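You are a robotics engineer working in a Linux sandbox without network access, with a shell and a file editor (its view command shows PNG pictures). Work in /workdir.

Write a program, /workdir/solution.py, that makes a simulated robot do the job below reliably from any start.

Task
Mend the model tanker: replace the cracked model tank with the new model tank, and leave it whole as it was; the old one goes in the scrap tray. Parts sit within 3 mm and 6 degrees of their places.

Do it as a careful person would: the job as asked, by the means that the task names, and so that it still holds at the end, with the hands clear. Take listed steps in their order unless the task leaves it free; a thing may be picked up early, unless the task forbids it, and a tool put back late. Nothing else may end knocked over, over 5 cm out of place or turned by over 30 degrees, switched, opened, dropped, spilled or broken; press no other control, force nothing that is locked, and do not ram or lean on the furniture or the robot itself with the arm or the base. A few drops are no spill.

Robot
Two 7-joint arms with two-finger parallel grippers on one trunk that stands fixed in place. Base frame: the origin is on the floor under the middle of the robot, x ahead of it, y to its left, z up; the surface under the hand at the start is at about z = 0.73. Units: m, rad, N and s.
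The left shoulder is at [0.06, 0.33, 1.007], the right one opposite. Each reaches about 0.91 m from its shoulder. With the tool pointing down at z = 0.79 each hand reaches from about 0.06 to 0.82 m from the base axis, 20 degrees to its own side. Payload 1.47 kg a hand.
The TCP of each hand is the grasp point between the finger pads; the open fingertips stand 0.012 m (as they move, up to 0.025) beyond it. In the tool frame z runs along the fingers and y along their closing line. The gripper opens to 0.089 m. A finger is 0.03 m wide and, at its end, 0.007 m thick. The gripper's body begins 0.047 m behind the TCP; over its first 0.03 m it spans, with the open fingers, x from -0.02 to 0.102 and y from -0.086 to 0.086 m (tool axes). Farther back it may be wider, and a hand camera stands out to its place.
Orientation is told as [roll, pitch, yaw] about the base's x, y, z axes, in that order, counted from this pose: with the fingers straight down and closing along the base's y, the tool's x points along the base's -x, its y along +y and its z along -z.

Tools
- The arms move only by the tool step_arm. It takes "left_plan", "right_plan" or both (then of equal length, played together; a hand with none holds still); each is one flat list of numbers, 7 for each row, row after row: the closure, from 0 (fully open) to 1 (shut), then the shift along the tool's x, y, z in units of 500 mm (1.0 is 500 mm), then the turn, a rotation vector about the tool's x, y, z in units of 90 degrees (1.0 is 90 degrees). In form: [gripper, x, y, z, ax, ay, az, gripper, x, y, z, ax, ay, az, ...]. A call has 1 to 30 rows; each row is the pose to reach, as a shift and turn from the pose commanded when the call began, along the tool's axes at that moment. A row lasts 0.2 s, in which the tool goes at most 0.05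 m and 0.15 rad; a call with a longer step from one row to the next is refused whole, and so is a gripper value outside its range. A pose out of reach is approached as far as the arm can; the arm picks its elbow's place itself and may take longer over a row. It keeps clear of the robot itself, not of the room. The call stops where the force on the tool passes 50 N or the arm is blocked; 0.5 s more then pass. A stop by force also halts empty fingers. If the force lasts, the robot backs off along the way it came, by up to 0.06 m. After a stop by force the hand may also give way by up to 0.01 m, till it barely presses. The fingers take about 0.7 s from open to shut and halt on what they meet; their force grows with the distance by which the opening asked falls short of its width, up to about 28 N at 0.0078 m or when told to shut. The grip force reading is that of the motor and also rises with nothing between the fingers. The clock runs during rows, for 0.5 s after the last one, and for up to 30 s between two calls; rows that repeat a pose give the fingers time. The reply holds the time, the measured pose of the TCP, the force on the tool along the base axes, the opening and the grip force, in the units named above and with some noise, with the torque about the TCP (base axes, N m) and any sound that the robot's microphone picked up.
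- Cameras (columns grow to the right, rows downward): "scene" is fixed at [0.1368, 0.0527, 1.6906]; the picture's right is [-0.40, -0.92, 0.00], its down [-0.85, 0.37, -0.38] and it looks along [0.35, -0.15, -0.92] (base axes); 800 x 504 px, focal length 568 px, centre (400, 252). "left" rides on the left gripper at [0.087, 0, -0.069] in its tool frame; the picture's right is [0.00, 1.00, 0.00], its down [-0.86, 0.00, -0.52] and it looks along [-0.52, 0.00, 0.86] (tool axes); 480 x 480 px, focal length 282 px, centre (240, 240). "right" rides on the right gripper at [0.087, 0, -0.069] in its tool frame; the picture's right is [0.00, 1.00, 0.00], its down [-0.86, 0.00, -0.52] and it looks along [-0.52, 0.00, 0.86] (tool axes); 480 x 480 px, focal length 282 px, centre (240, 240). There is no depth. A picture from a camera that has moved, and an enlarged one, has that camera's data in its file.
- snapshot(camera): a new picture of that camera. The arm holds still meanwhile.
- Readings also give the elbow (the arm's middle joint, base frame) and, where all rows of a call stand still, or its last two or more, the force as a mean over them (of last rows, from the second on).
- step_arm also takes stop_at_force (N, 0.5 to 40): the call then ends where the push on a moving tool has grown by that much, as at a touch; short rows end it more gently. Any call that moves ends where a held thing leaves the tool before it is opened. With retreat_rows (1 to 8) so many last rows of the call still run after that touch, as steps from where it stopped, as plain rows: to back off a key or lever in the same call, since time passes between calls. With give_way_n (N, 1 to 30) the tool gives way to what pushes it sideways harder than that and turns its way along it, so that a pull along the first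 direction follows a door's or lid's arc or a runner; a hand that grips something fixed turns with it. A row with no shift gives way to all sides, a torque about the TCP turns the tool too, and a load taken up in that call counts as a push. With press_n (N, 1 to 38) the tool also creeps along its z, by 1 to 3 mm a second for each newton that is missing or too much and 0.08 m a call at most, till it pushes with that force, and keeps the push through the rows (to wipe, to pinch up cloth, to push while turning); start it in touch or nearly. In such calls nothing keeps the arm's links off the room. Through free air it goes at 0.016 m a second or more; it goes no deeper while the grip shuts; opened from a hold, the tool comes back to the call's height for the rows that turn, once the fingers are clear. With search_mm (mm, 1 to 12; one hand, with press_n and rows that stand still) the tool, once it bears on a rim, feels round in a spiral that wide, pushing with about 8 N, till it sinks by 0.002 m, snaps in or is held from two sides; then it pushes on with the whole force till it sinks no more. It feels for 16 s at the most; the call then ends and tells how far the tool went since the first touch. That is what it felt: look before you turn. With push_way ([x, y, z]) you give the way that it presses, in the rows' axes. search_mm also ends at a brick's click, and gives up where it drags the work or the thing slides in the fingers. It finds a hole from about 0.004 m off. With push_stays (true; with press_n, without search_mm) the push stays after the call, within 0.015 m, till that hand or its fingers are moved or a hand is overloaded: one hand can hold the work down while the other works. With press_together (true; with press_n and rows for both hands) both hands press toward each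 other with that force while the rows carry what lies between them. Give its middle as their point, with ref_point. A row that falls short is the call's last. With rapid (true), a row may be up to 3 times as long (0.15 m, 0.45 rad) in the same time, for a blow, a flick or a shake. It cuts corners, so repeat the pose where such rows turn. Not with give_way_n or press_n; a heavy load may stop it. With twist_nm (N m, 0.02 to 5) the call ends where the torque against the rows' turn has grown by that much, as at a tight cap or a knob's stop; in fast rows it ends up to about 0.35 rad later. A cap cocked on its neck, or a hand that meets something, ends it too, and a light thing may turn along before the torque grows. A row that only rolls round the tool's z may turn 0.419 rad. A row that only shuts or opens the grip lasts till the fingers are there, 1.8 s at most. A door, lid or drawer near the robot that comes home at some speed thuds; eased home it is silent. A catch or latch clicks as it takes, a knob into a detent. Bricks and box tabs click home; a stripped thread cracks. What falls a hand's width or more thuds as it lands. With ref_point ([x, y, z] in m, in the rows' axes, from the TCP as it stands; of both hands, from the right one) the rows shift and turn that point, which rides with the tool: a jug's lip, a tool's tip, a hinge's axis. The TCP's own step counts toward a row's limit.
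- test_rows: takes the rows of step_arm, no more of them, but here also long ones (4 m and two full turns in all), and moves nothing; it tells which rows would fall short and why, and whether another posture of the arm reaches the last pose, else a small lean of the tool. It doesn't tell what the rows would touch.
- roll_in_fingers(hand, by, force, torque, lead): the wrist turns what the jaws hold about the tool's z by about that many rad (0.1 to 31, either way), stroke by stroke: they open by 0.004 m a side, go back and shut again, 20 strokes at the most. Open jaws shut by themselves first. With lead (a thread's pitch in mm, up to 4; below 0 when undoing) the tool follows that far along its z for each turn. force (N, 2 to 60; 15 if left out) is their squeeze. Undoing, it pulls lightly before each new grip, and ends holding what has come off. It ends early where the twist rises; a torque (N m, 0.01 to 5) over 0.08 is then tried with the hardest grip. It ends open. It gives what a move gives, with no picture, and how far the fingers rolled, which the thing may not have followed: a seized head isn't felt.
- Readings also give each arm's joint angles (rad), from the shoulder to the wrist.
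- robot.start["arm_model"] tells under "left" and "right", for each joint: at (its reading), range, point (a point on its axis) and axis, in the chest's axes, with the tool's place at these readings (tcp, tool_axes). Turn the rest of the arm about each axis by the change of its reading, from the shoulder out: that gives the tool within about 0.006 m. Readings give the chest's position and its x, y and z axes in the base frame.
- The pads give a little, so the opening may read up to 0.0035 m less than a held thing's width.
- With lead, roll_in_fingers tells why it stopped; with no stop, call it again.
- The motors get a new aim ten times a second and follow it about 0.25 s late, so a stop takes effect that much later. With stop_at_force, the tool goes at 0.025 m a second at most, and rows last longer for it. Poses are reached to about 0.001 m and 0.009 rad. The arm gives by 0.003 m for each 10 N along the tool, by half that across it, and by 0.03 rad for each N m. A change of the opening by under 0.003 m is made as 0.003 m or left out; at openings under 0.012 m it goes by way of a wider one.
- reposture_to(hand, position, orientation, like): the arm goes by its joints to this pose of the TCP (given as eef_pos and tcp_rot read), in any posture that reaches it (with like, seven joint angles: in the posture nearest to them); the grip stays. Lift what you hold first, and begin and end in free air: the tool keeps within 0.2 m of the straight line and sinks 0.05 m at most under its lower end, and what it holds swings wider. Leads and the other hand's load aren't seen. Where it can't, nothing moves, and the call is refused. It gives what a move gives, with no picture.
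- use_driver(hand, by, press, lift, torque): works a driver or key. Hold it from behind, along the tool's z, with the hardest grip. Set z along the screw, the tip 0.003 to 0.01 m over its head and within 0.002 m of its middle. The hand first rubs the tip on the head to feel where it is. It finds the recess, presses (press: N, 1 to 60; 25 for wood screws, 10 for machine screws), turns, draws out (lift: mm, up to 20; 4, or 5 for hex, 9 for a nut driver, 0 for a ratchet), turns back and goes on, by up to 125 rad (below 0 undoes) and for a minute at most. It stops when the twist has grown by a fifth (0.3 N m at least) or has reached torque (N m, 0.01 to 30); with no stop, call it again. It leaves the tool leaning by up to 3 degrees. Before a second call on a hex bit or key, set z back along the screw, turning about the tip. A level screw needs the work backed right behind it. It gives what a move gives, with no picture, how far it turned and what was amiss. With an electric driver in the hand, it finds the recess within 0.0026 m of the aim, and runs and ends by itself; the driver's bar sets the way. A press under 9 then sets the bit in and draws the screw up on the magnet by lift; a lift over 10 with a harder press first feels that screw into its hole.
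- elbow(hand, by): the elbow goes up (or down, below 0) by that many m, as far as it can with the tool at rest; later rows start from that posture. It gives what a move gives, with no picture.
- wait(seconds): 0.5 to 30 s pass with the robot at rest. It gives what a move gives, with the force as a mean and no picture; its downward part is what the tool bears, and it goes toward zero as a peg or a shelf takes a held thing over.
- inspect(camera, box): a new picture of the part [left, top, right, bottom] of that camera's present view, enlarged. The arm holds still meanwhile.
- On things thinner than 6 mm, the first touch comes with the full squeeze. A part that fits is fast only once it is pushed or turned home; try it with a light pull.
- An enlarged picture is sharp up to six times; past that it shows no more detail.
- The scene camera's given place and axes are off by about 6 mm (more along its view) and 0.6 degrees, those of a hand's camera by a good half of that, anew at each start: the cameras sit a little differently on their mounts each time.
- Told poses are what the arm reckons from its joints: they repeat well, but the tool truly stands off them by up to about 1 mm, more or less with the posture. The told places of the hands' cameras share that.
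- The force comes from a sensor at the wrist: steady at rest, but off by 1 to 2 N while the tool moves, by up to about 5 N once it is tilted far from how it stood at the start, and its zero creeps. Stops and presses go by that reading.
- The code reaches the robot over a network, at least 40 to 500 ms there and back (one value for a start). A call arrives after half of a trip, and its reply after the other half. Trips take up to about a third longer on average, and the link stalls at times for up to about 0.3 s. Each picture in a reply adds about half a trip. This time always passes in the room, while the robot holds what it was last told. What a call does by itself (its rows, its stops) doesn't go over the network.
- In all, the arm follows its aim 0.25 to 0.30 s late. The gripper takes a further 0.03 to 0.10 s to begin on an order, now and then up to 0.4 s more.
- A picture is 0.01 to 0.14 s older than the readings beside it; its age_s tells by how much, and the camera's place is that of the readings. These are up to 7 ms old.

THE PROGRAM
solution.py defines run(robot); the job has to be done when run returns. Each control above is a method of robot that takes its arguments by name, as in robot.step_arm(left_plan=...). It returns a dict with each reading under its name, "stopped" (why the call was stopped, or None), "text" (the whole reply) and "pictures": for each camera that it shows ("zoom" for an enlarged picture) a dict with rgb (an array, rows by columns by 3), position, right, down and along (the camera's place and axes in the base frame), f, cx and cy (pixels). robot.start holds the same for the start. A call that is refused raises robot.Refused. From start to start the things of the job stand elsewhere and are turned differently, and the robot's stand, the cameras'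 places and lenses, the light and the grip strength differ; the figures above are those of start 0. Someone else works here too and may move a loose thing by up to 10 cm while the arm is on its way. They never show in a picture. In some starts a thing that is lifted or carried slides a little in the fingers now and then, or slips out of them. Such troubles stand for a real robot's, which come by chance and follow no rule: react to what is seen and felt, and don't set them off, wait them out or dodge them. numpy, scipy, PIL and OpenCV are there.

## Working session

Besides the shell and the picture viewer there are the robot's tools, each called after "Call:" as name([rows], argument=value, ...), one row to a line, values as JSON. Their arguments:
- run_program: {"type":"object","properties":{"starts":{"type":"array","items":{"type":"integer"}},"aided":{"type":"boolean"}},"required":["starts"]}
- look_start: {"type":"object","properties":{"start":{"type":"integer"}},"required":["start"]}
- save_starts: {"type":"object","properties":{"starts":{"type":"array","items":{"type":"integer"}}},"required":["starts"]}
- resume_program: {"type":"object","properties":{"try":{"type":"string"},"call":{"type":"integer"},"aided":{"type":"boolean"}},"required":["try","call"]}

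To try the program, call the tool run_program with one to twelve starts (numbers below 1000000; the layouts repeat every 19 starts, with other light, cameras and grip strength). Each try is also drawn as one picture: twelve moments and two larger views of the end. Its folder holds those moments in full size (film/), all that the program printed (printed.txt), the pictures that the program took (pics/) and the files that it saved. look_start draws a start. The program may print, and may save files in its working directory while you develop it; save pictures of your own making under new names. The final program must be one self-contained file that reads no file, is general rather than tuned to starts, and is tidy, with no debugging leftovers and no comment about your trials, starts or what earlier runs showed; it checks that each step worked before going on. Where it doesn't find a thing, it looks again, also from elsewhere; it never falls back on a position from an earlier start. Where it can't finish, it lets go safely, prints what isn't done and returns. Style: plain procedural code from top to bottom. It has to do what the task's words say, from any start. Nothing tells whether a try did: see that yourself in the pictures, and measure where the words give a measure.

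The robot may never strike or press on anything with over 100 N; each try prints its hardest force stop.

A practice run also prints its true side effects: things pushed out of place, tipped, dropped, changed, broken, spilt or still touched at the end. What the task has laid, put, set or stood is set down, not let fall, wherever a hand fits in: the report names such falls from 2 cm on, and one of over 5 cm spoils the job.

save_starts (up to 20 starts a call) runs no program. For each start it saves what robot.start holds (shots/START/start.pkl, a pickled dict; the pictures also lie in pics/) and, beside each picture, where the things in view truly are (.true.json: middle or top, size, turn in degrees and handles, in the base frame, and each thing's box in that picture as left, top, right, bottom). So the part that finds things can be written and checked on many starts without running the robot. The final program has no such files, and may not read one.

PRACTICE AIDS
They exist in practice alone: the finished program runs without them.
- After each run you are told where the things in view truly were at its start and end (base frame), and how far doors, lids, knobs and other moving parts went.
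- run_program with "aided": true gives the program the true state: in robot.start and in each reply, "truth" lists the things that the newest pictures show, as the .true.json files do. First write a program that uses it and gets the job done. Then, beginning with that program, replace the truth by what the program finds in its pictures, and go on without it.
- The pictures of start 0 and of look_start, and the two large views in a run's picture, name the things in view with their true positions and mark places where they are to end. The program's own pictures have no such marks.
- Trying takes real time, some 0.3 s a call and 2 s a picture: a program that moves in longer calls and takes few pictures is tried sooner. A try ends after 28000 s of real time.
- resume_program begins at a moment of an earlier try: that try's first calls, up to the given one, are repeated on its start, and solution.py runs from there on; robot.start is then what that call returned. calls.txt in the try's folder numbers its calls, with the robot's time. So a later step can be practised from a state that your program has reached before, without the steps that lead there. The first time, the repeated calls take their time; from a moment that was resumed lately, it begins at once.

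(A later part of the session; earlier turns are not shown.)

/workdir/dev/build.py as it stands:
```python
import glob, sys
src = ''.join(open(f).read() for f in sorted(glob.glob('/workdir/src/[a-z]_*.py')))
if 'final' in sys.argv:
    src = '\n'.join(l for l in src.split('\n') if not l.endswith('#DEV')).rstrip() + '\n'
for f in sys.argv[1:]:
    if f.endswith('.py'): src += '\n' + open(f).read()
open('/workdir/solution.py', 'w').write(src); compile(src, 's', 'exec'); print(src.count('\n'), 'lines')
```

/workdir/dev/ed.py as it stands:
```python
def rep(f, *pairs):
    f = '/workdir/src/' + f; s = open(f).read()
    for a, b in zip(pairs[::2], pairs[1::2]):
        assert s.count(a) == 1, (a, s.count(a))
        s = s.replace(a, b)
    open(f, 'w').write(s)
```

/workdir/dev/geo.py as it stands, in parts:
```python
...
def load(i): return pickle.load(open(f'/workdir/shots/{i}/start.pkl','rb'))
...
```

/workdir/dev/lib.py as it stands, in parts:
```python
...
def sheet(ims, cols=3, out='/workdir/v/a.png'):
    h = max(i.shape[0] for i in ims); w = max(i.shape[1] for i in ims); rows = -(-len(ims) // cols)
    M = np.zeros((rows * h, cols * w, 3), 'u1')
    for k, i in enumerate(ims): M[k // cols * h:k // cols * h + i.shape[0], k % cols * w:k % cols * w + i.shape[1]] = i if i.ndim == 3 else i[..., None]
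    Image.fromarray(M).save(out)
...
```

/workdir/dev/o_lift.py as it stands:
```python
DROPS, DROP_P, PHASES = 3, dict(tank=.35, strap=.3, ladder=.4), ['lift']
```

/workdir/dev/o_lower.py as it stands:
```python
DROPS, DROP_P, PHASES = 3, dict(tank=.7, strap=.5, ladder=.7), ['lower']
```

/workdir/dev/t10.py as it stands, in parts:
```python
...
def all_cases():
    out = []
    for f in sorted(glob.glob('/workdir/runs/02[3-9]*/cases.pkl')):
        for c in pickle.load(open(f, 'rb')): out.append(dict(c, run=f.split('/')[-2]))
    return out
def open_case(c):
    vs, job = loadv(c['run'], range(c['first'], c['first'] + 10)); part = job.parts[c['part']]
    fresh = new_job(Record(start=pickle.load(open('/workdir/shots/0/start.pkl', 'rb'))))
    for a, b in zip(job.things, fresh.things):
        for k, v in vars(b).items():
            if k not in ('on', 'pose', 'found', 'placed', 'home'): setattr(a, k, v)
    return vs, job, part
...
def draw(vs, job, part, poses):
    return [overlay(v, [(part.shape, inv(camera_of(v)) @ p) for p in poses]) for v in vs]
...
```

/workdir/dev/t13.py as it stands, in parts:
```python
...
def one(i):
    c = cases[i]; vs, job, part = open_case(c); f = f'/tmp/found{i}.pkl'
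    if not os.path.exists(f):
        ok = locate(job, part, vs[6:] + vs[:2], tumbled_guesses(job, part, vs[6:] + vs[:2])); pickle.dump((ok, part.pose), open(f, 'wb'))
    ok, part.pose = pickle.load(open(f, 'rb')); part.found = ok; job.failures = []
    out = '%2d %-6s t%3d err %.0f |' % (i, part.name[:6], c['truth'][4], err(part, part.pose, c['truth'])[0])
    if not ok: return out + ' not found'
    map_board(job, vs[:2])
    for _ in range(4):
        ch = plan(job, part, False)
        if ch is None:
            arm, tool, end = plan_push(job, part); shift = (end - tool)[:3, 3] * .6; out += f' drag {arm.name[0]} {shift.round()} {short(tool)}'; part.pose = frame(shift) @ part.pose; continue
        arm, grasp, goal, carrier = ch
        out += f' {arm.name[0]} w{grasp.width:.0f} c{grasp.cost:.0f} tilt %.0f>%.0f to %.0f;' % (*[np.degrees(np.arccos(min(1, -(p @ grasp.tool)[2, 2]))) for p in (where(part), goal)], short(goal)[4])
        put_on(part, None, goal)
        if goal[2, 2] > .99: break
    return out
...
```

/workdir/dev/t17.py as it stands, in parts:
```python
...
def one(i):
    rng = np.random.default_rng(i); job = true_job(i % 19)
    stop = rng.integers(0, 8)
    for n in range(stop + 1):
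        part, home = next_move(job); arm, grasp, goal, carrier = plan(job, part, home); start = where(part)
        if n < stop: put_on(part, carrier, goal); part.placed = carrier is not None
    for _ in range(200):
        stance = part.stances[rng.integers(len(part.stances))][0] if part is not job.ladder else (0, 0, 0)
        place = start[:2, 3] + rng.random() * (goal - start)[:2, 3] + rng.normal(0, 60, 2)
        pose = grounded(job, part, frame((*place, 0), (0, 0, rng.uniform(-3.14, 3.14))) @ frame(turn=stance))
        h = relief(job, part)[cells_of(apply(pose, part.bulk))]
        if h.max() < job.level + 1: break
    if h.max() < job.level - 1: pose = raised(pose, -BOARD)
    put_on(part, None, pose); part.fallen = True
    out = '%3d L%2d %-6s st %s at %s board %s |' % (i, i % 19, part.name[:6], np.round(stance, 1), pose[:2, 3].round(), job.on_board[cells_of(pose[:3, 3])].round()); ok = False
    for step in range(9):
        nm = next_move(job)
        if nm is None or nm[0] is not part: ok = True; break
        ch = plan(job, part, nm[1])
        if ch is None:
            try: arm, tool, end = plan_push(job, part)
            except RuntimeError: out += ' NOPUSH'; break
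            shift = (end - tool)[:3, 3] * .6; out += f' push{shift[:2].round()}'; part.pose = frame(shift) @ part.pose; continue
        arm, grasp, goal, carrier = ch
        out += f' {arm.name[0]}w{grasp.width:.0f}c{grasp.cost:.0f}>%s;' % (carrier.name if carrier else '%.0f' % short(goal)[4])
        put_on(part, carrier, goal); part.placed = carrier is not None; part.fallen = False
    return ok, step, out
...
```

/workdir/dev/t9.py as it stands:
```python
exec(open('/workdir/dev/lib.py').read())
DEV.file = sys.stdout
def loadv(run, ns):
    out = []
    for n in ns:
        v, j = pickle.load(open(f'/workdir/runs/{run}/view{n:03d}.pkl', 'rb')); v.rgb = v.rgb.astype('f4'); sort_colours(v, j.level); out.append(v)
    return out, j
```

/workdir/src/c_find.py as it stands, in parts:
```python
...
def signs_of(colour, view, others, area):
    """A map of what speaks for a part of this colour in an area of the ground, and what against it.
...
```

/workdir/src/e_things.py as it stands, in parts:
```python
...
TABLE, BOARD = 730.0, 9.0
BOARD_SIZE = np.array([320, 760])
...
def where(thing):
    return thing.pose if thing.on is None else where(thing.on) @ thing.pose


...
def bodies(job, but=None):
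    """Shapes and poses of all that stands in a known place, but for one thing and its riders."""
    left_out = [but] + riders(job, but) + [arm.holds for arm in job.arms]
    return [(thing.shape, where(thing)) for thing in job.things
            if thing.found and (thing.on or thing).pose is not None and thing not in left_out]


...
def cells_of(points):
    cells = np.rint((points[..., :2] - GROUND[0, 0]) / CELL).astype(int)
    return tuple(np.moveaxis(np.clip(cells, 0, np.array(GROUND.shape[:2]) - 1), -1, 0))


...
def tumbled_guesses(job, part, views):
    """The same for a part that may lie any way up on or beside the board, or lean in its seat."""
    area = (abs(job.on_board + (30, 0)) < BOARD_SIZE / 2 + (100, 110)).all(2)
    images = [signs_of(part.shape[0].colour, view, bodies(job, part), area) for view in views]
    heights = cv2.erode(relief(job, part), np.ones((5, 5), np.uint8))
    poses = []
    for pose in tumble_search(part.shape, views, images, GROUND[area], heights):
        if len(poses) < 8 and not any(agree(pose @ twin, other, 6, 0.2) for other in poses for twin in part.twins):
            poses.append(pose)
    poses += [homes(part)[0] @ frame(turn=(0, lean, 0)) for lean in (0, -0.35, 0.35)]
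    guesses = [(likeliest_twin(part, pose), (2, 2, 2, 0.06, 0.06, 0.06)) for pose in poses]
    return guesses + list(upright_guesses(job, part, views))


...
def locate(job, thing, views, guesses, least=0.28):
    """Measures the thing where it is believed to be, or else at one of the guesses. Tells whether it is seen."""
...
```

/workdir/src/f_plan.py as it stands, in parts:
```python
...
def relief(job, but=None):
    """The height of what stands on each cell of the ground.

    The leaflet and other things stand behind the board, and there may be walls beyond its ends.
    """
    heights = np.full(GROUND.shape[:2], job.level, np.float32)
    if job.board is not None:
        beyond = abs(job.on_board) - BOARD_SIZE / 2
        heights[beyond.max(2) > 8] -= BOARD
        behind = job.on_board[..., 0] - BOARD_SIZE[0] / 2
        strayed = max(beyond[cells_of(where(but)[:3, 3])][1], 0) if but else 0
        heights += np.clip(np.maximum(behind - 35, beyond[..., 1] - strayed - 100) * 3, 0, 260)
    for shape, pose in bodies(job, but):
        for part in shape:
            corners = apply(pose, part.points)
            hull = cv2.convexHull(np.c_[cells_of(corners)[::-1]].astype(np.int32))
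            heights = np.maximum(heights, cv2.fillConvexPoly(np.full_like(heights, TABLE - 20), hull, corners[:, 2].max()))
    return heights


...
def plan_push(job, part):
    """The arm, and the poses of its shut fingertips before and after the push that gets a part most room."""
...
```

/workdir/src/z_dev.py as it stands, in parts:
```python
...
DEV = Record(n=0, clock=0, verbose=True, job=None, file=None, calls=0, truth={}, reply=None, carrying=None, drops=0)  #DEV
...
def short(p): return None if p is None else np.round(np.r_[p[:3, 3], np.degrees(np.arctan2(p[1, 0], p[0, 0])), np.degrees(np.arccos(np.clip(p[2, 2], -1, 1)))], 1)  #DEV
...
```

```bash
cd /workdir; export OMP_NUM_THREADS=1 OPENBLAS_NUM_THREADS=1; python - <<'E'
s = open('dev/t13.py').read()
s = s.replace("            arm, tool, end = plan_push(job, part); shift", "            try: arm, tool, end = plan_push(job, part)\n            except RuntimeError as e: return out + ' ' + str(e) + str(short(part.pose))\n            shift")
open('dev/t13.py', 'w').write(s)
E
time timeout 570 python dev/t13.py 2>&1 | cut -c1-170
```

```text
 0 ladder t180 err 2 | drag l [-25.   0.   0.] [459.8  -8.  769.6 180.  151.4] l w28 c0 tilt 2>0 to 0;
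 1 rear s t 90 err 2 | r w62 c0 tilt 1>0 to 90; r w62 c0 tilt 34>56 to 0;
 2 front  t 78 err 2 | r w62 c6 tilt 22>11 to 90; r w62 c0 tilt 34>56 to 0;
 3 ladder t124 err 3 | r w28 c0 tilt 33>23 to 0;
 4 ladder t  0 err 1 | r w28 c0 tilt 34>34 to 0;
 5 rear s t  0 err 1 | r w62 c0 tilt 1>0 to 0;
 6 ladder t180 err 15 | no hand can get at the ladder[781.   37.9 747.3 -89.9  81.4]
 7 rear s t180 err 3 | r w62 c6 tilt 56>34 to 90; r w62 c0 tilt 34>56 to 0;
 8 front  t 20 err 3 | r w62 c0 tilt 9>11 to 0;
 9 ladder t  0 err 2 | r w28 c25 tilt 23>23 to 0;
10 rear s t 20 err 2 | r w62 c0 tilt 7>11 to 0;
11 ladder t  0 err 2 | drag l [ 7. 24.  0.] [551.2  61.8 764.7 -15.  180. ] l w28 c0 tilt 2>0 to 0;
12 rear s t 90 err 2 | r w62 c0 tilt 2>0 to 90; l w62 c0 tilt 45>45 to 0;
13 front  t 90 err 2 | l w62 c6 tilt 48>45 to 0;
14 cracke t  0 err 0 | drag r [-30.   8.   0.] [ 613.3 -107.6  773.7  165.   180. ] r w54 c5 tilt 1>0 to 0;
15 new ta t  0 err 0 | r w54 c5 tilt 1>0 to 0;
16 ladder t  0 err 0 | r w28 c0 tilt 0>0 to 0;
17 ladder t 57 err 3 | r w28 c0 tilt 22>34 to 0;
real	1m50.954s
user	3m25.089s
sys	0m5.300s
```

```bash
cd /workdir; export OMP_NUM_THREADS=1 OPENBLAS_NUM_THREADS=1; cat > /tmp/c6.py <<'E'
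exec(open('/workdir/dev/t10.py').read())
c = all_cases()[6]; vs, job, part = open_case(c); print(c['truth'], c['run'])
ok, pose = pickle.load(open('/tmp/found6.pkl', 'rb'))
sheet(draw(vs[6:] + vs[:2], job, part, [pose]), 3)
E
python /tmp/c6.py
```

```text
[783.  38. 735. -90. 180.] 023_start14
```

View /workdir/v/a.png

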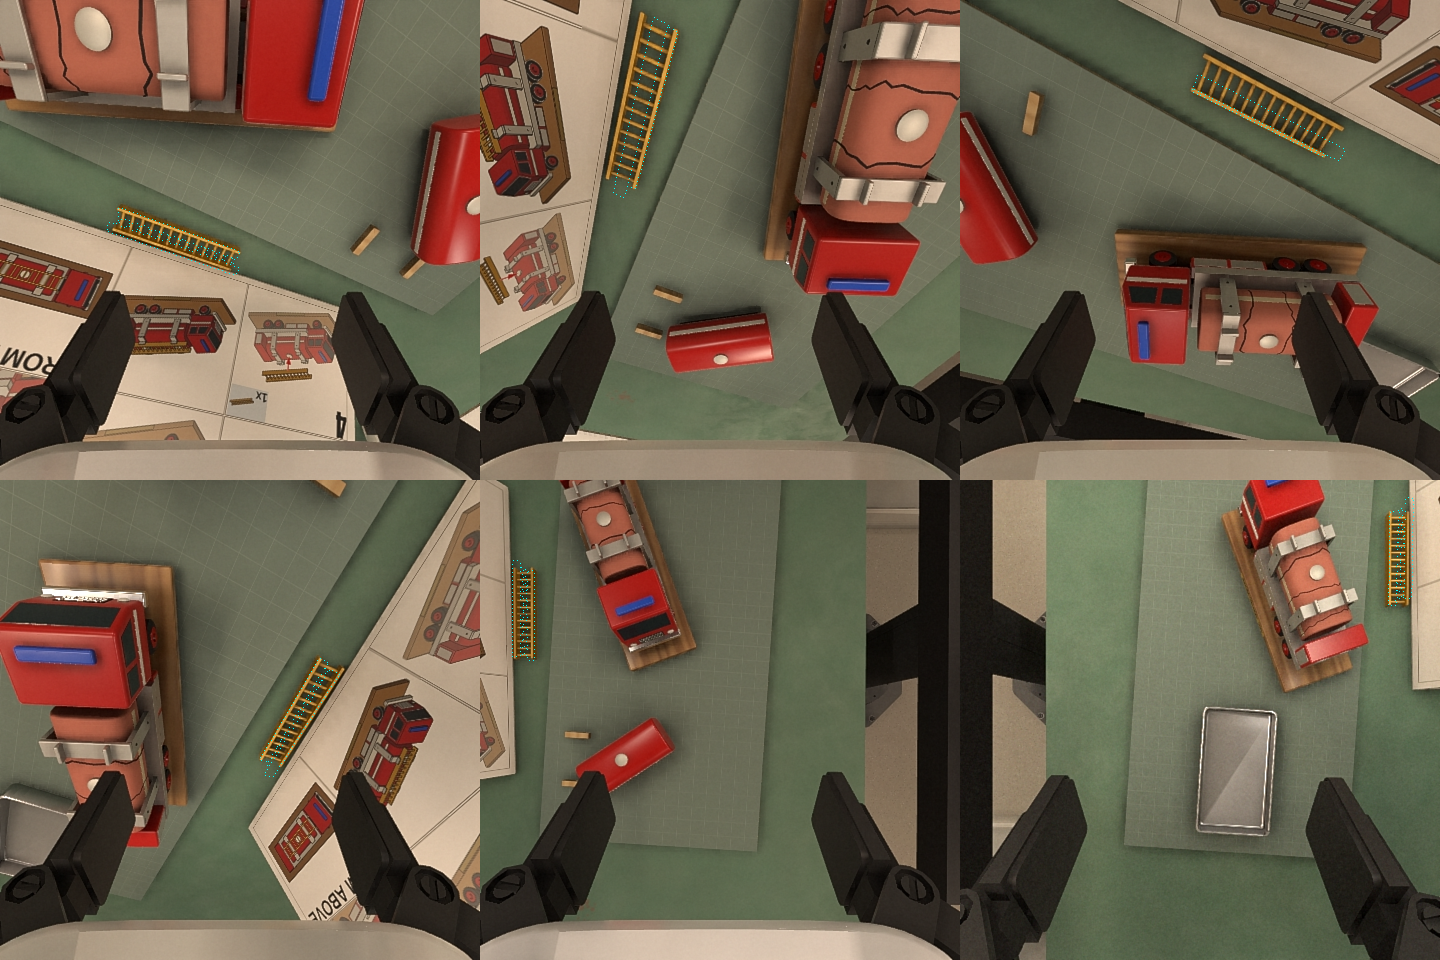

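```bash
cd /workdir; export OMP_NUM_THREADS=1 OPENBLAS_NUM_THREADS=1; cat > /tmp/c6.py <<'E'
exec(open('/workdir/dev/t10.py').read())
DEV.file = sys.stdout
c = all_cases()[6]; vs, job, part = open_case(c); print(c['truth'], c['run'])
views = vs[6:] + vs[:2]
print(job.on_board[cells_of(c['truth'][:3])], relief(job, part)[cells_of(c['truth'][:3] + np.array([(x, 0, 0) for x in range(-20, 40, 4)]))])
g = tumbled_guesses(job, part, views)
locate(job, part, views, g)
area = (abs(job.on_board + (30, 0)) < BOARD_SIZE / 2 + (100, 110)).all(2)
sheet([np.clip(128 + 200 * signs_of(part.shape[0].colour, v, bodies(job, part), area), 0, 255).astype('u1') for v in views], 3)
E
python /tmp/c6.py | cut -c1-150
```

```text
[783.  38. 735. -90. 180.] 023_start14
[205.62  50.83] [729.92 729.92 729.92 737.82 749.81 761.79 773.77 785.76 797.74 809.72 821.71 833.69 845.67 857.66 869.64]
   0.0    merits [1.1  1.08 1.07 1.06 1.05 1.04 1.03 1.03 1.01 1.01]
   0.0    judge ladder 0.19 0.01 at [556.5 -53.5 848.3 -69.8   0.3] moved [ 0.11 -0.61  1.34 -0.13  0.09  0.01]
   0.0    judge ladder 0.40 0.63 at [785.8  36.9 738.7 -89.9  68.1] moved [ 0.7  -1.95 -5.17 -4.99 -0.95  1.91]
   0.0    judge ladder 0.44 0.59 at [788.2  37.  738.  -90.2  65.7] moved [-0.18  0.29 -2.46 -2.41 -0.48  0.45]
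   0.0    judge ladder 0.36 0.63 at [782.8  42.3 744.  -89.6  74.8] moved [ 1.27  1.42 -0.67  1.3   2.22 -2.03]
   0.0    judge ladder 0.41 0.61 at [782.4  41.1 744.9 -89.5  75.6] moved [ 1.15  0.86  0.62  0.87  0.25 -0.4 ]
   0.0    judge ladder 0.40 0.57 at [781.9  46.6 746.9 -87.3  74.2] moved [-0.37  0.52 -3.56  1.94 -0.26 -1.6 ]
   0.0    judge ladder 0.40 0.58 at [782.6  46.4 746.3 -88.4  75.1] moved [ 0.27 -0.35 -0.79  1.13 -1.13  0.01]
   0.0    judge ladder 0.39 0.55 at [776.3  33.7 746.1 -89.9  72.2] moved [-0.58  0.14  2.36 -0.03  0.48 -0.55]
   0.0    judge ladder 0.37 0.55 at [776.2  34.4 746.2 -89.9  72.1] moved [-0.65  0.06  0.07 -0.08  0.07 -0.08]
   0.0    judge ladder 0.40 0.58 at [784.4  26.5 739.8 -90.8  72.8] moved [-0.56 -0.28 -3.03 -0.57 -0.03  0.97]
   0.0    judge ladder 0.40 0.55 at [785.4  27.  739.  -88.7  71.9] moved [-0.6  -0.41 -1.22 -0.89  1.39  2.33]
   0.0    judge ladder 0.35 0.57 at [782.8  55.  743.9 -89.9  75. ] moved [-0.8   1.32 -1.38  1.45  0.65 -2.71]
   0.0    judge ladder 0.44 0.44 at [785.3  55.7 746.6 -89.9  73.7] moved [-0.69  3.22 -1.74 -1.3  -0.33  1.19]
   0.0    judge ladder 0.48 0.64 at [781.   37.9 747.3 -89.9  81.4] moved [-0.41 -1.52 -3.27 -2.06 -2.09  2.85]
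   0.0    judge ladder 0.49 0.64 at [781.   38.5 746.9 -89.9  81.7] moved [-0.66 -0.48 -0.09  0.28 -0.22  1.09]
   0.0    judge ladder 0.37 0.63 at [780.3  45.7 748.  -88.7  85. ] moved [ 0.07 -0.94 -2.3   1.31 -1.43  0.17]
   0.0    judge ladder 0.38 0.63 at [780.3  45.5 748.  -88.8  84.9] moved [ 0.16  0.03 -0.03 -0.05 -0.11  0.49]
   0.0    judge ladder 0.21 0.00 at [627.1 -33.4 835.9 -70.1   1. ] moved [ 0.72 -0.17 -0.57 -0.94 -0.36 -0.37]
   0.0    judge ladder 0.22 0.00 at [625.3 -34.2 835.7 -70.2   1.5] moved [ 0.12 -1.99 -0.2   2.36 -0.28 -0.06]
   0.0    judge ladder 0.20 0.00 at [627.6 -32.9 836.9 -70.8  19.6] moved [ 0.59  0.41  0.31  0.85  0.43 -1.03]
   0.0    judge ladder 0.23 0.00 at [625.4 -33.5 837.4 -70.8  20.9] moved [-0.04 -2.24  0.54 -0.93 -1.27  0.02]
   0.0    judge ladder 0.20 0.00 at [627.2 -33.  836.6 -70.   19.5] moved [ 0.32 -0.    0.28  0.7  -0.55 -0.23]
   0.0    judge ladder 0.20 0.00 at [627.7 -34.4 836.6 -69.7  16.3] moved [ 1.44  0.03  0.46 -0.93 -3.2   0.29]
   0.0    judge ladder 0.50 0.61 at [781.   48.1 746.7 -89.8  81.7] moved [-0.23 -0.71 -0.14  0.26 -0.07  0.63]
   0.0    judge ladder 0.48 0.58 at [781.   28.1 747.  -89.9  81.6] moved [-0.26 -0.3  -0.06  0.22 -0.1   0.65]
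   0.0 locate ladder 0.38 [781.   37.9 747.3 -89.9  81.4] 
```

View /workdir/v/a.png

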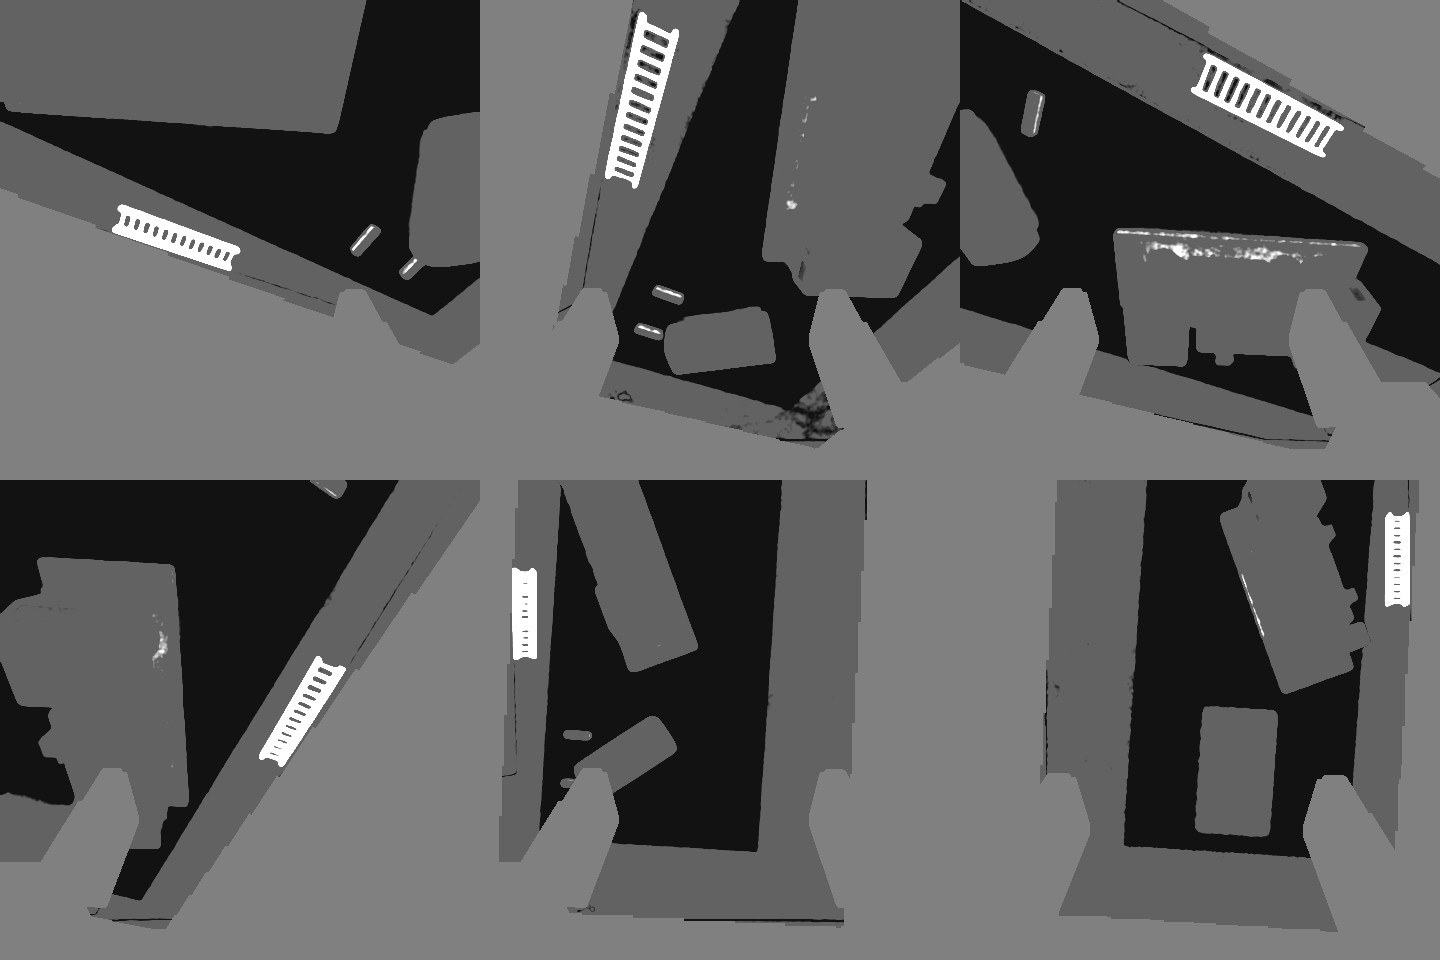

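```bash
cd /workdir; export OMP_NUM_THREADS=1 OPENBLAS_NUM_THREADS=1; python - <<'E'
exec(open('dev/ed.py').read())
rep('f_plan.py', """        behind = job.on_board[..., 0] - BOARD_SIZE[0] / 2
        strayed = max(beyond[cells_of(where(but)[:3, 3])][1], 0) if but else 0
        heights += np.clip(np.maximum(behind - 35, beyond[..., 1] - strayed - 100) * 3, 0, 260)
""", """        beyond[..., 0] = job.on_board[..., 0] - BOARD_SIZE[0] / 2
        strayed = beyond[cells_of(where(but)[:3, 3])] if but else 0
        open_to = np.maximum((35, 100), np.add(strayed, (22, 100)))
        heights += np.clip((beyond - open_to).max(2) * 3, 0, 260)
""")
rep('e_things.py', """    heights = cv2.erode(relief(job, part), np.ones((5, 5), np.uint8))
""", """    heights = cv2.erode(np.where(job.board, relief(job, part), TABLE), np.ones((5, 5), np.uint8))
""")
E
rm /tmp/found*.pkl;  time timeout 570 python dev/t13.py 2>&1 | cut -c1-170
```

```text
 0 ladder t180 err 2 | drag l [-25.   0.   0.] [459.8  -8.  769.6 180.  151.4] l w28 c0 tilt 2>0 to 0;
 1 rear s t 90 err 2 | r w62 c0 tilt 1>0 to 90; r w62 c0 tilt 34>56 to 0;
 2 front  t 78 err 2 | r w62 c6 tilt 21>11 to 90; r w62 c0 tilt 34>56 to 0;
 3 ladder t124 err 3 | r w28 c0 tilt 33>23 to 0;
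 4 ladder t  0 err 1 | r w28 c0 tilt 34>34 to 0;
 5 rear s t  0 err 2 | r w62 c0 tilt 5>0 to 0;
 6 ladder t180 err 3 | no hand can get at the ladder[783.   38.1 727.1 -89.9   1.7]
 7 rear s t180 err 3 | r w62 c6 tilt 56>34 to 90; r w62 c0 tilt 34>56 to 0;
 8 front  t 20 err 3 | r w62 c0 tilt 9>11 to 0;
 9 ladder t  0 err 2 | r w28 c25 tilt 23>23 to 0;
10 rear s t 20 err 2 | r w62 c0 tilt 7>11 to 0;
11 ladder t  0 err 2 | drag l [ 7. 24.  0.] [551.2  61.8 764.7 -15.  180. ] l w28 c0 tilt 2>0 to 0;
12 rear s t 90 err 2 | r w62 c0 tilt 2>0 to 90; l w62 c0 tilt 45>45 to 0;
13 front  t 90 err 2 | l w62 c0 tilt 3>0 to 90; l w62 c0 tilt 34>56 to 0;
14 cracke t  0 err 0 | drag r [-30.   8.   0.] [ 613.3 -107.6  773.6  165.   180. ] r w54 c5 tilt 1>0 to 0;
15 new ta t  0 err 1 | r w54 c5 tilt 1>0 to 0;
16 ladder t  0 err 0 | r w28 c0 tilt 0>0 to 0;
17 ladder t 57 err 3 | r w28 c0 tilt 22>34 to 0;
real	2m49.989s
user	5m21.243s
sys	0m7.383s
```

```bash
cd /workdir; python dev/build.py dev/o_lift.py
```

```text
1763 lines
```

Call:
run_program(starts=[57,59,61,62,63,64], aided=true)

```text
start 57: the program ran to its end; ended at 652 s after 285 calls; force stops 0; side effects: none; picture: runs/038_start57/film.png
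truly, at the start (base frame, m): model tanker chassis middle [0.42, 0.019, 0.79], turned -87.0 degrees; new model tank middle [0.499, 0.227, 0.765], turned -35.0 degrees; tanker ladder middle [0.421, 0.001, 0.842], turned -87.0 degrees; model tank strap middle [0.419, 0.037, 0.814], turned -87.0 degrees; model tank strap middle [0.423, -0.035, 0.814], turned -87.0 degrees; cracked model tank middle [0.421, 0.001, 0.81], turned -87.0 degrees; scrap tin top [0.485, -0.279, 0.743], turned -91.0 degrees; scrap tray middle [0.485, -0.279, 0.751], turned -91.0 degrees; tanker project board middle [0.501, -0.019, 0.739], turned -91.0 degrees
truly, at the end (base frame, m): model tanker chassis middle [0.42, 0.02, 0.79], turned -87.0 degrees; new model tank middle [0.421, 0.002, 0.81], turned -86.0 degrees; tanker ladder middle [0.421, 0.002, 0.842], turned -86.0 degrees; model tank strap middle [0.419, 0.038, 0.814], turned -87.0 degrees; model tank strap middle [0.423, -0.034, 0.814], turned -87.0 degrees; cracked model tank middle [0.484, -0.279, 0.769], turned -91.0 degrees; scrap tin top [0.486, -0.279, 0.743], turned -91.0 degrees; scrap tray middle [0.486, -0.279, 0.751], turned -91.0 degrees; tanker project board middle [0.501, -0.019, 0.739], turned -91.0 degrees; tanker leaflet middle [0.85, -0.057, 0.863], turned -91.0 degrees
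Trouble: the ladder slipped out of the fingers
Trouble: the new tank slipped out of the fingers
Trouble: the rear strap slipped out of the fingers
The tanker is mended.

start 59: the program ran to its end; ended at 585 s after 283 calls; force stops 0; side effects: none; picture: runs/038_start59/film.png
truly, at the start (base frame, m): model tanker chassis middle [0.593, 0.032, 0.79], turned -91.0 degrees; new model tank middle [0.587, 0.315, 0.765], turned 75.0 degrees; tanker ladder middle [0.593, 0.014, 0.842], turned -91.0 degrees; model tank strap middle [0.594, 0.05, 0.814], turned -91.0 degrees; model tank strap middle [0.592, -0.022, 0.814], turned -91.0 degrees; cracked model tank middle [0.593, 0.014, 0.81], turned -91.0 degrees; scrap tin top [0.505, -0.23, 0.743], turned -91.0 degrees; scrap tray middle [0.505, -0.23, 0.751], turned -91.0 degrees; tanker project board middle [0.519, 0.03, 0.739], turned -91.0 degrees
truly, at the end (base frame, m): model tanker chassis middle [0.592, 0.032, 0.79], turned -91.0 degrees; new model tank middle [0.592, 0.014, 0.81], turned 89.0 degrees; tanker ladder middle [0.592, 0.014, 0.842], turned -91.0 degrees; model tank strap middle [0.592, 0.05, 0.814], turned -91.0 degrees; model tank strap middle [0.591, -0.022, 0.814], turned -91.0 degrees; cracked model tank middle [0.507, -0.23, 0.769], turned 90.0 degrees; scrap tin top [0.505, -0.23, 0.743], turned -91.0 degrees; scrap tray middle [0.505, -0.23, 0.751], turned -91.0 degrees; tanker project board middle [0.519, 0.03, 0.739], turned -91.0 degrees; tanker leaflet middle [0.821, 0.048, 0.863], turned -86.0 degrees
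Trouble: the ladder slipped out of the fingers
Trouble: the new tank slipped out of the fingers
Trouble: the ladder slipped out of the fingers
The tanker is mended.

start 61: the program ran to its end; ended at 407 s after 202 calls; force stops 0; side effects: none; picture: runs/038_start61/film.png
truly, at the start (base frame, m): model tanker chassis middle [0.463, -0.028, 0.79], turned -96.0 degrees; new model tank middle [0.489, 0.172, 0.765], turned -20.0 degrees; tanker ladder middle [0.461, -0.046, 0.842], turned -96.0 degrees; model tank strap middle [0.465, -0.011, 0.814], turned -96.0 degrees; model tank strap middle [0.457, -0.082, 0.814], turned -96.0 degrees; cracked model tank middle [0.461, -0.046, 0.81], turned -96.0 degrees; scrap tin top [0.485, -0.316, 0.743], turned -93.0 degrees; scrap tray middle [0.485, -0.316, 0.751], turned -93.0 degrees; tanker project board middle [0.508, -0.057, 0.739], turned -93.0 degrees
truly, at the end (base frame, m): model tanker chassis middle [0.463, -0.028, 0.79], turned -96.0 degrees; new model tank middle [0.462, -0.046, 0.81], turned -96.0 degrees; tanker ladder middle [0.462, -0.046, 0.842], turned -96.0 degrees; model tank strap middle [0.465, -0.01, 0.814], turned -96.0 degrees; model tank strap middle [0.458, -0.082, 0.814], turned -96.0 degrees; cracked model tank middle [0.484, -0.317, 0.769], turned -93.0 degrees; scrap tin top [0.485, -0.316, 0.743], turned -93.0 degrees; scrap tray middle [0.485, -0.316, 0.751], turned -93.0 degrees; tanker project board middle [0.508, -0.057, 0.739], turned -93.0 degrees; tanker leaflet middle [0.835, -0.045, 0.863], turned -98.0 degrees
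The tanker is mended.

start 62: the program ran to its end; ended at 635 s after 317 calls; force stops 0; side effects: none; picture: runs/038_start62/film.png
truly, at the start (base frame, m): model tanker chassis middle [0.477, 0.152, 0.79], turned -92.0 degrees; new model tank middle [0.58, -0.039, 0.765], turned 164.0 degrees; tanker ladder middle [0.476, 0.134, 0.842], turned -92.0 degrees; model tank strap middle [0.477, 0.17, 0.814], turned -92.0 degrees; model tank strap middle [0.475, 0.098, 0.814], turned -92.0 degrees; cracked model tank middle [0.476, 0.134, 0.81], turned -92.0 degrees; scrap tin top [0.535, -0.249, 0.743], turned -92.0 degrees; scrap tray middle [0.535, -0.249, 0.751], turned -92.0 degrees; tanker project board middle [0.555, 0.011, 0.739], turned -92.0 degrees
truly, at the end (base frame, m): model tanker chassis middle [0.477, 0.151, 0.79], turned -92.0 degrees; new model tank middle [0.477, 0.133, 0.81], turned -92.0 degrees; tanker ladder middle [0.477, 0.133, 0.842], turned -91.0 degrees; model tank strap middle [0.477, 0.169, 0.814], turned -92.0 degrees; model tank strap middle [0.475, 0.097, 0.814], turned -91.0 degrees; cracked model tank middle [0.532, -0.251, 0.769], turned 88.0 degrees; scrap tin top [0.535, -0.249, 0.743], turned -92.0 degrees; scrap tray middle [0.535, -0.249, 0.751], turned -92.0 degrees; tanker project board middle [0.555, 0.011, 0.739], turned -92.0 degrees; tanker leaflet middle [0.892, 0.109, 0.863], turned -75.0 degrees
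Trouble: the cracked tank slipped out of the fingers
Trouble: the new tank slipped out of the fingers
Trouble: the front strap slipped out of the fingers
The tanker is mended.

start 63: the program ran to its end; ended at 705 s after 307 calls; force stops 0; side effects: none; picture: runs/038_start63/film.png
truly, at the start (base frame, m): model tanker chassis middle [0.694, 0.0, 0.79], turned -108.0 degrees; new model tank middle [0.722, 0.216, 0.766], turned -19.0 degrees; tanker ladder middle [0.688, -0.017, 0.842], turned -108.0 degrees; model tank strap middle [0.7, 0.017, 0.814], turned -108.0 degrees; model tank strap middle [0.677, -0.052, 0.814], turned -108.0 degrees; cracked model tank middle [0.688, -0.017, 0.81], turned -108.0 degrees; scrap tin top [0.638, -0.253, 0.743], turned -89.0 degrees; tanker project board middle [0.644, 0.007, 0.739], turned -89.0 degrees
truly, at the end (base frame, m): model tanker chassis middle [0.693, -0.001, 0.79], turned -108.0 degrees; new model tank middle [0.688, -0.018, 0.81], turned 72.0 degrees; tanker ladder middle [0.688, -0.017, 0.842], turned -108.0 degrees; model tank strap middle [0.699, 0.016, 0.814], turned -108.0 degrees; model tank strap middle [0.676, -0.052, 0.814], turned -108.0 degrees; cracked model tank middle [0.638, -0.25, 0.769], turned 91.0 degrees; scrap tin top [0.638, -0.253, 0.743], turned -89.0 degrees; scrap tray middle [0.638, -0.253, 0.751], turned -89.0 degrees; tanker project board middle [0.644, 0.007, 0.739], turned -89.0 degrees
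Trouble: the rear strap found no firm place to stand
Trouble: the front strap slipped out of the fingers
Trouble: the rear strap slipped out of the fingers
The tanker is mended.

start 64: the program ran to its end; ended at 489 s after 240 calls; force stops 0; side effects: none; picture: runs/038_start64/film.png
truly, at the start (base frame, m): model tanker chassis middle [0.671, -0.053, 0.79], turned -91.0 degrees; new model tank middle [0.698, 0.194, 0.765], turned -16.0 degrees; tanker ladder middle [0.67, -0.071, 0.842], turned -91.0 degrees; model tank strap middle [0.671, -0.035, 0.814], turned -91.0 degrees; model tank strap middle [0.669, -0.107, 0.814], turned -91.0 degrees; cracked model tank middle [0.67, -0.071, 0.81], turned -91.0 degrees; scrap tin top [0.641, -0.348, 0.743], turned -88.0 degrees; scrap tray middle [0.641, -0.348, 0.751], turned -88.0 degrees; tanker project board middle [0.64, -0.087, 0.739], turned -88.0 degrees
truly, at the end (base frame, m): model tanker chassis middle [0.671, -0.053, 0.79], turned -91.0 degrees; new model tank middle [0.671, -0.071, 0.81], turned -91.0 degrees; tanker ladder middle [0.671, -0.07, 0.842], turned -91.0 degrees; model tank strap middle [0.671, -0.035, 0.814], turned -91.0 degrees; model tank strap middle [0.669, -0.107, 0.814], turned -91.0 degrees; cracked model tank middle [0.643, -0.348, 0.769], turned 92.0 degrees; scrap tin top [0.641, -0.348, 0.743], turned -88.0 degrees; scrap tray middle [0.641, -0.348, 0.751], turned -88.0 degrees; tanker project board middle [0.64, -0.087, 0.739], turned -88.0 degrees
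Trouble: the front strap slipped out of the fingers
The tanker is mended.
```

```bash
cd /workdir; dev/sum.sh 038_start63; grep -n -B22 -A6 "no firm" runs/038_start63/log.txt | cut -c1-200; python dev/build.py dev/o_lower.py
```

```text
== 038_start63
{chassis s0.41} 
 19.8 ladder False R.2 p9:0.1 R.2 st-0.8 pk 
 61.7 rear strap False R.2 <pop> p4.5:0.1 p9:0.1 R.1 st7.0 !! the rear strap found no firm place to stand R.2 HOLD[-0.0, 0.1, -7.0, 0.1, 0.3, 0.0] st0.1 pk 
 135.4 front strap False R.3 <pop> p4.5:0.5 p9:-0.1 R.3 st-0.6 pk 
 188.8 cracked tank True R.2 p9:-0.3 R.2 st0.6 OK 0.0 0.4 -1.6 
 223.4 new tank True L.0 p9:-0.6 L.0 st-0.7 pk 
 261.0 new tank True R.2 p9:-0.6 R.2 HOLD[-0.8, 0.1, 3.7, 0.0, 2.1, 0.0] d-0.4 OK 0.1 -0.2 -1.5 
 307.6 front strap True R.2 p9:-0.2 !! the front strap slipped out of the fingers {chassis s0.46} 
 372.9 front strap True R.2 p9:-0.1 R.1 HOLD[0.2, 0.1, -10.2, 0.0, -0.5, -0.0] d0.3 <snap> P19.6 OK 1.1 0.0 0.5 
 452.8 rear strap True R.0 p9:-0.3 !! the rear strap slipped out of the fingers {chassis s0.47} 
 523.3 rear strap True R.0 p9:-0.4 R.0 d5.7 {chassis s0.49} d5.9 d0.7 <snap> P22.5 OK 0.3 -0.0 0.1 
 638.0 ladder True R.2 p9:-0.1 R.2 d-0.2 OK -0.7 0.0 0.1 {chassis s0.49} END
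85-  70.8 view 8 c31
86-  70.8    judge chassis 0.77 0.81 at [ 688.3  -17.8  739.3 -108.     0.1] moved [ 1.19 -0.17 -0.06 -0.01 -0.14  0.12]
87-  70.8 locate chassis 0.70 [ 688.3  -17.8  739.3 -108.     0.1] ERR [-0.1 -0.5  0.7] yaw 0.0 tilt 0
88-  70.8    judge rear strap 0.83 0.69 at [ 677.1  -52.1  784.4 -108.1    0.1] moved [ 0.27 -0.   -0.01 -0.    0.01 -0.09]
89-  70.8 locate rear strap 0.69 [ 677.1  -52.1  784.4 -108.1    0.1] ERR [ 0.2 -0.1  0.1] yaw -0.1 tilt 0
90-  72.6       c32 right [676.6 -53.1 879. ] off [-0.   0.7  0.4] F [0.2, 0.0, 1.1] open 80.0 elb -0.1731 q3 -0.71  
91-  75.3       c33 right [676.5 -53.7 834. ] off [-0.1  0.1  0.4] F [0.3, 0.4, 0.5] open 80.0 elb -0.167 q3 -0.67  
92-  77.2       c34 right [676.6 -53.9 833.8] off [-0.  -0.1  0.2] F [0.2, 0.1, 0.8] open 62.4 elb -0.167 q3 -0.67  
93-  78.9       c35 right [676.7 -53.5 838.9] off [0.1 0.3 0.8] F [-0.1, 0.0, 0.1] open 62.4 elb -0.1679 q3 -0.67 ['heard: pop'] 
94-  78.9    pull 4.5 F [-0.1, 0.0, 0.1] ['pop']
95-  80.5       c36 right [676.4 -53.4 843.2] off [-0.2  0.4  0.6] F [-0.2, 0.2, 0.1] open 62.4 elb -0.1692 q3 -0.68  
96-  80.5    pull 9 F [-0.2, 0.2, 0.1] ['pop']
97-  82.4       c37 right [676.3 -53.9 893.8] off [-0.3 -0.1  0.2] F [0.0, 0.0, -0.1] open 62.4 elb -0.1741 q3 -0.73  
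98-  82.4 view 9 c38
99-  82.4 hold rear strap [0.73] [ 0.14  0.05  0.04 -0.   -0.69 -0.01]
100-  82.4 plan rear strap 7.8 right tilt 0.18 0.20 w 62 c 0 cam 1.0 to [560.  -74.  739.4 162.    0. ] None stretch [599, 458]
101-  90.3       c39 right [602.1 -64.9 899.9] off [-0.6  0.9  0.7] F [-0.3, 0.2, 0.0] open 62.4 elb -0.194 q3 -0.35  
102-  94.3       c40 right [557.5 -72.8 849.7] off [-0.2  0.4  1. ] F [-0.4, 0.5, 0.0] open 62.4 elb -0.2461 q3 -0.12  
103-  94.3 view 10 c41
104-  94.3 hold rear strap [0.87] [-0.19 -0.04 -0.01  0.01  0.16 -0.  ]
105-  99.8       c42 right [557.5 -72.9 795.7] off [-0.2  0.3  2. ] F [-0.2, 0.3, 0.2] open 62.4 elb -0.2329 q3 -0.11  stopped in row 13 (right hand): touch
106-  99.8 stand True dz 7.0
107:  99.8 TROUBLE the rear strap found no firm place to stand
108- 103.1       c43 right [557.4 -72.7 855.2] off [-0.1  0.1 -0.5] F [-0.2, 0.3, 0.0] open 62.4 elb -0.2501 q3 -0.09  
109- 103.1 plan rear strap 8.2 right tilt 0.20 0.20 w 62 c 0 cam 1.0 to [ 560.  -122.   739.4  -18.     0. ] None stretch [473, 514]
110- 109.2       c44 right [ 562.1 -120.7  849.6] off [-0.   0.1  0.6] F [-0.3, 0.1, 0.1] open 62.4 elb -0.212 q3 -0.52  
111- 110.3       c45 right [ 562.3 -123.   848.8] off [-0.  -0.2  0.1] F [-0.2, 0.3, 0.3] open 62.4 elb -0.2129 q3 -0.53  
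112- 110.3 view 11 c46
113- 110.3 hold rear strap [0.85] [-0.04  0.08 -6.96  0.07  0.34  0.01]
1763 lines
```

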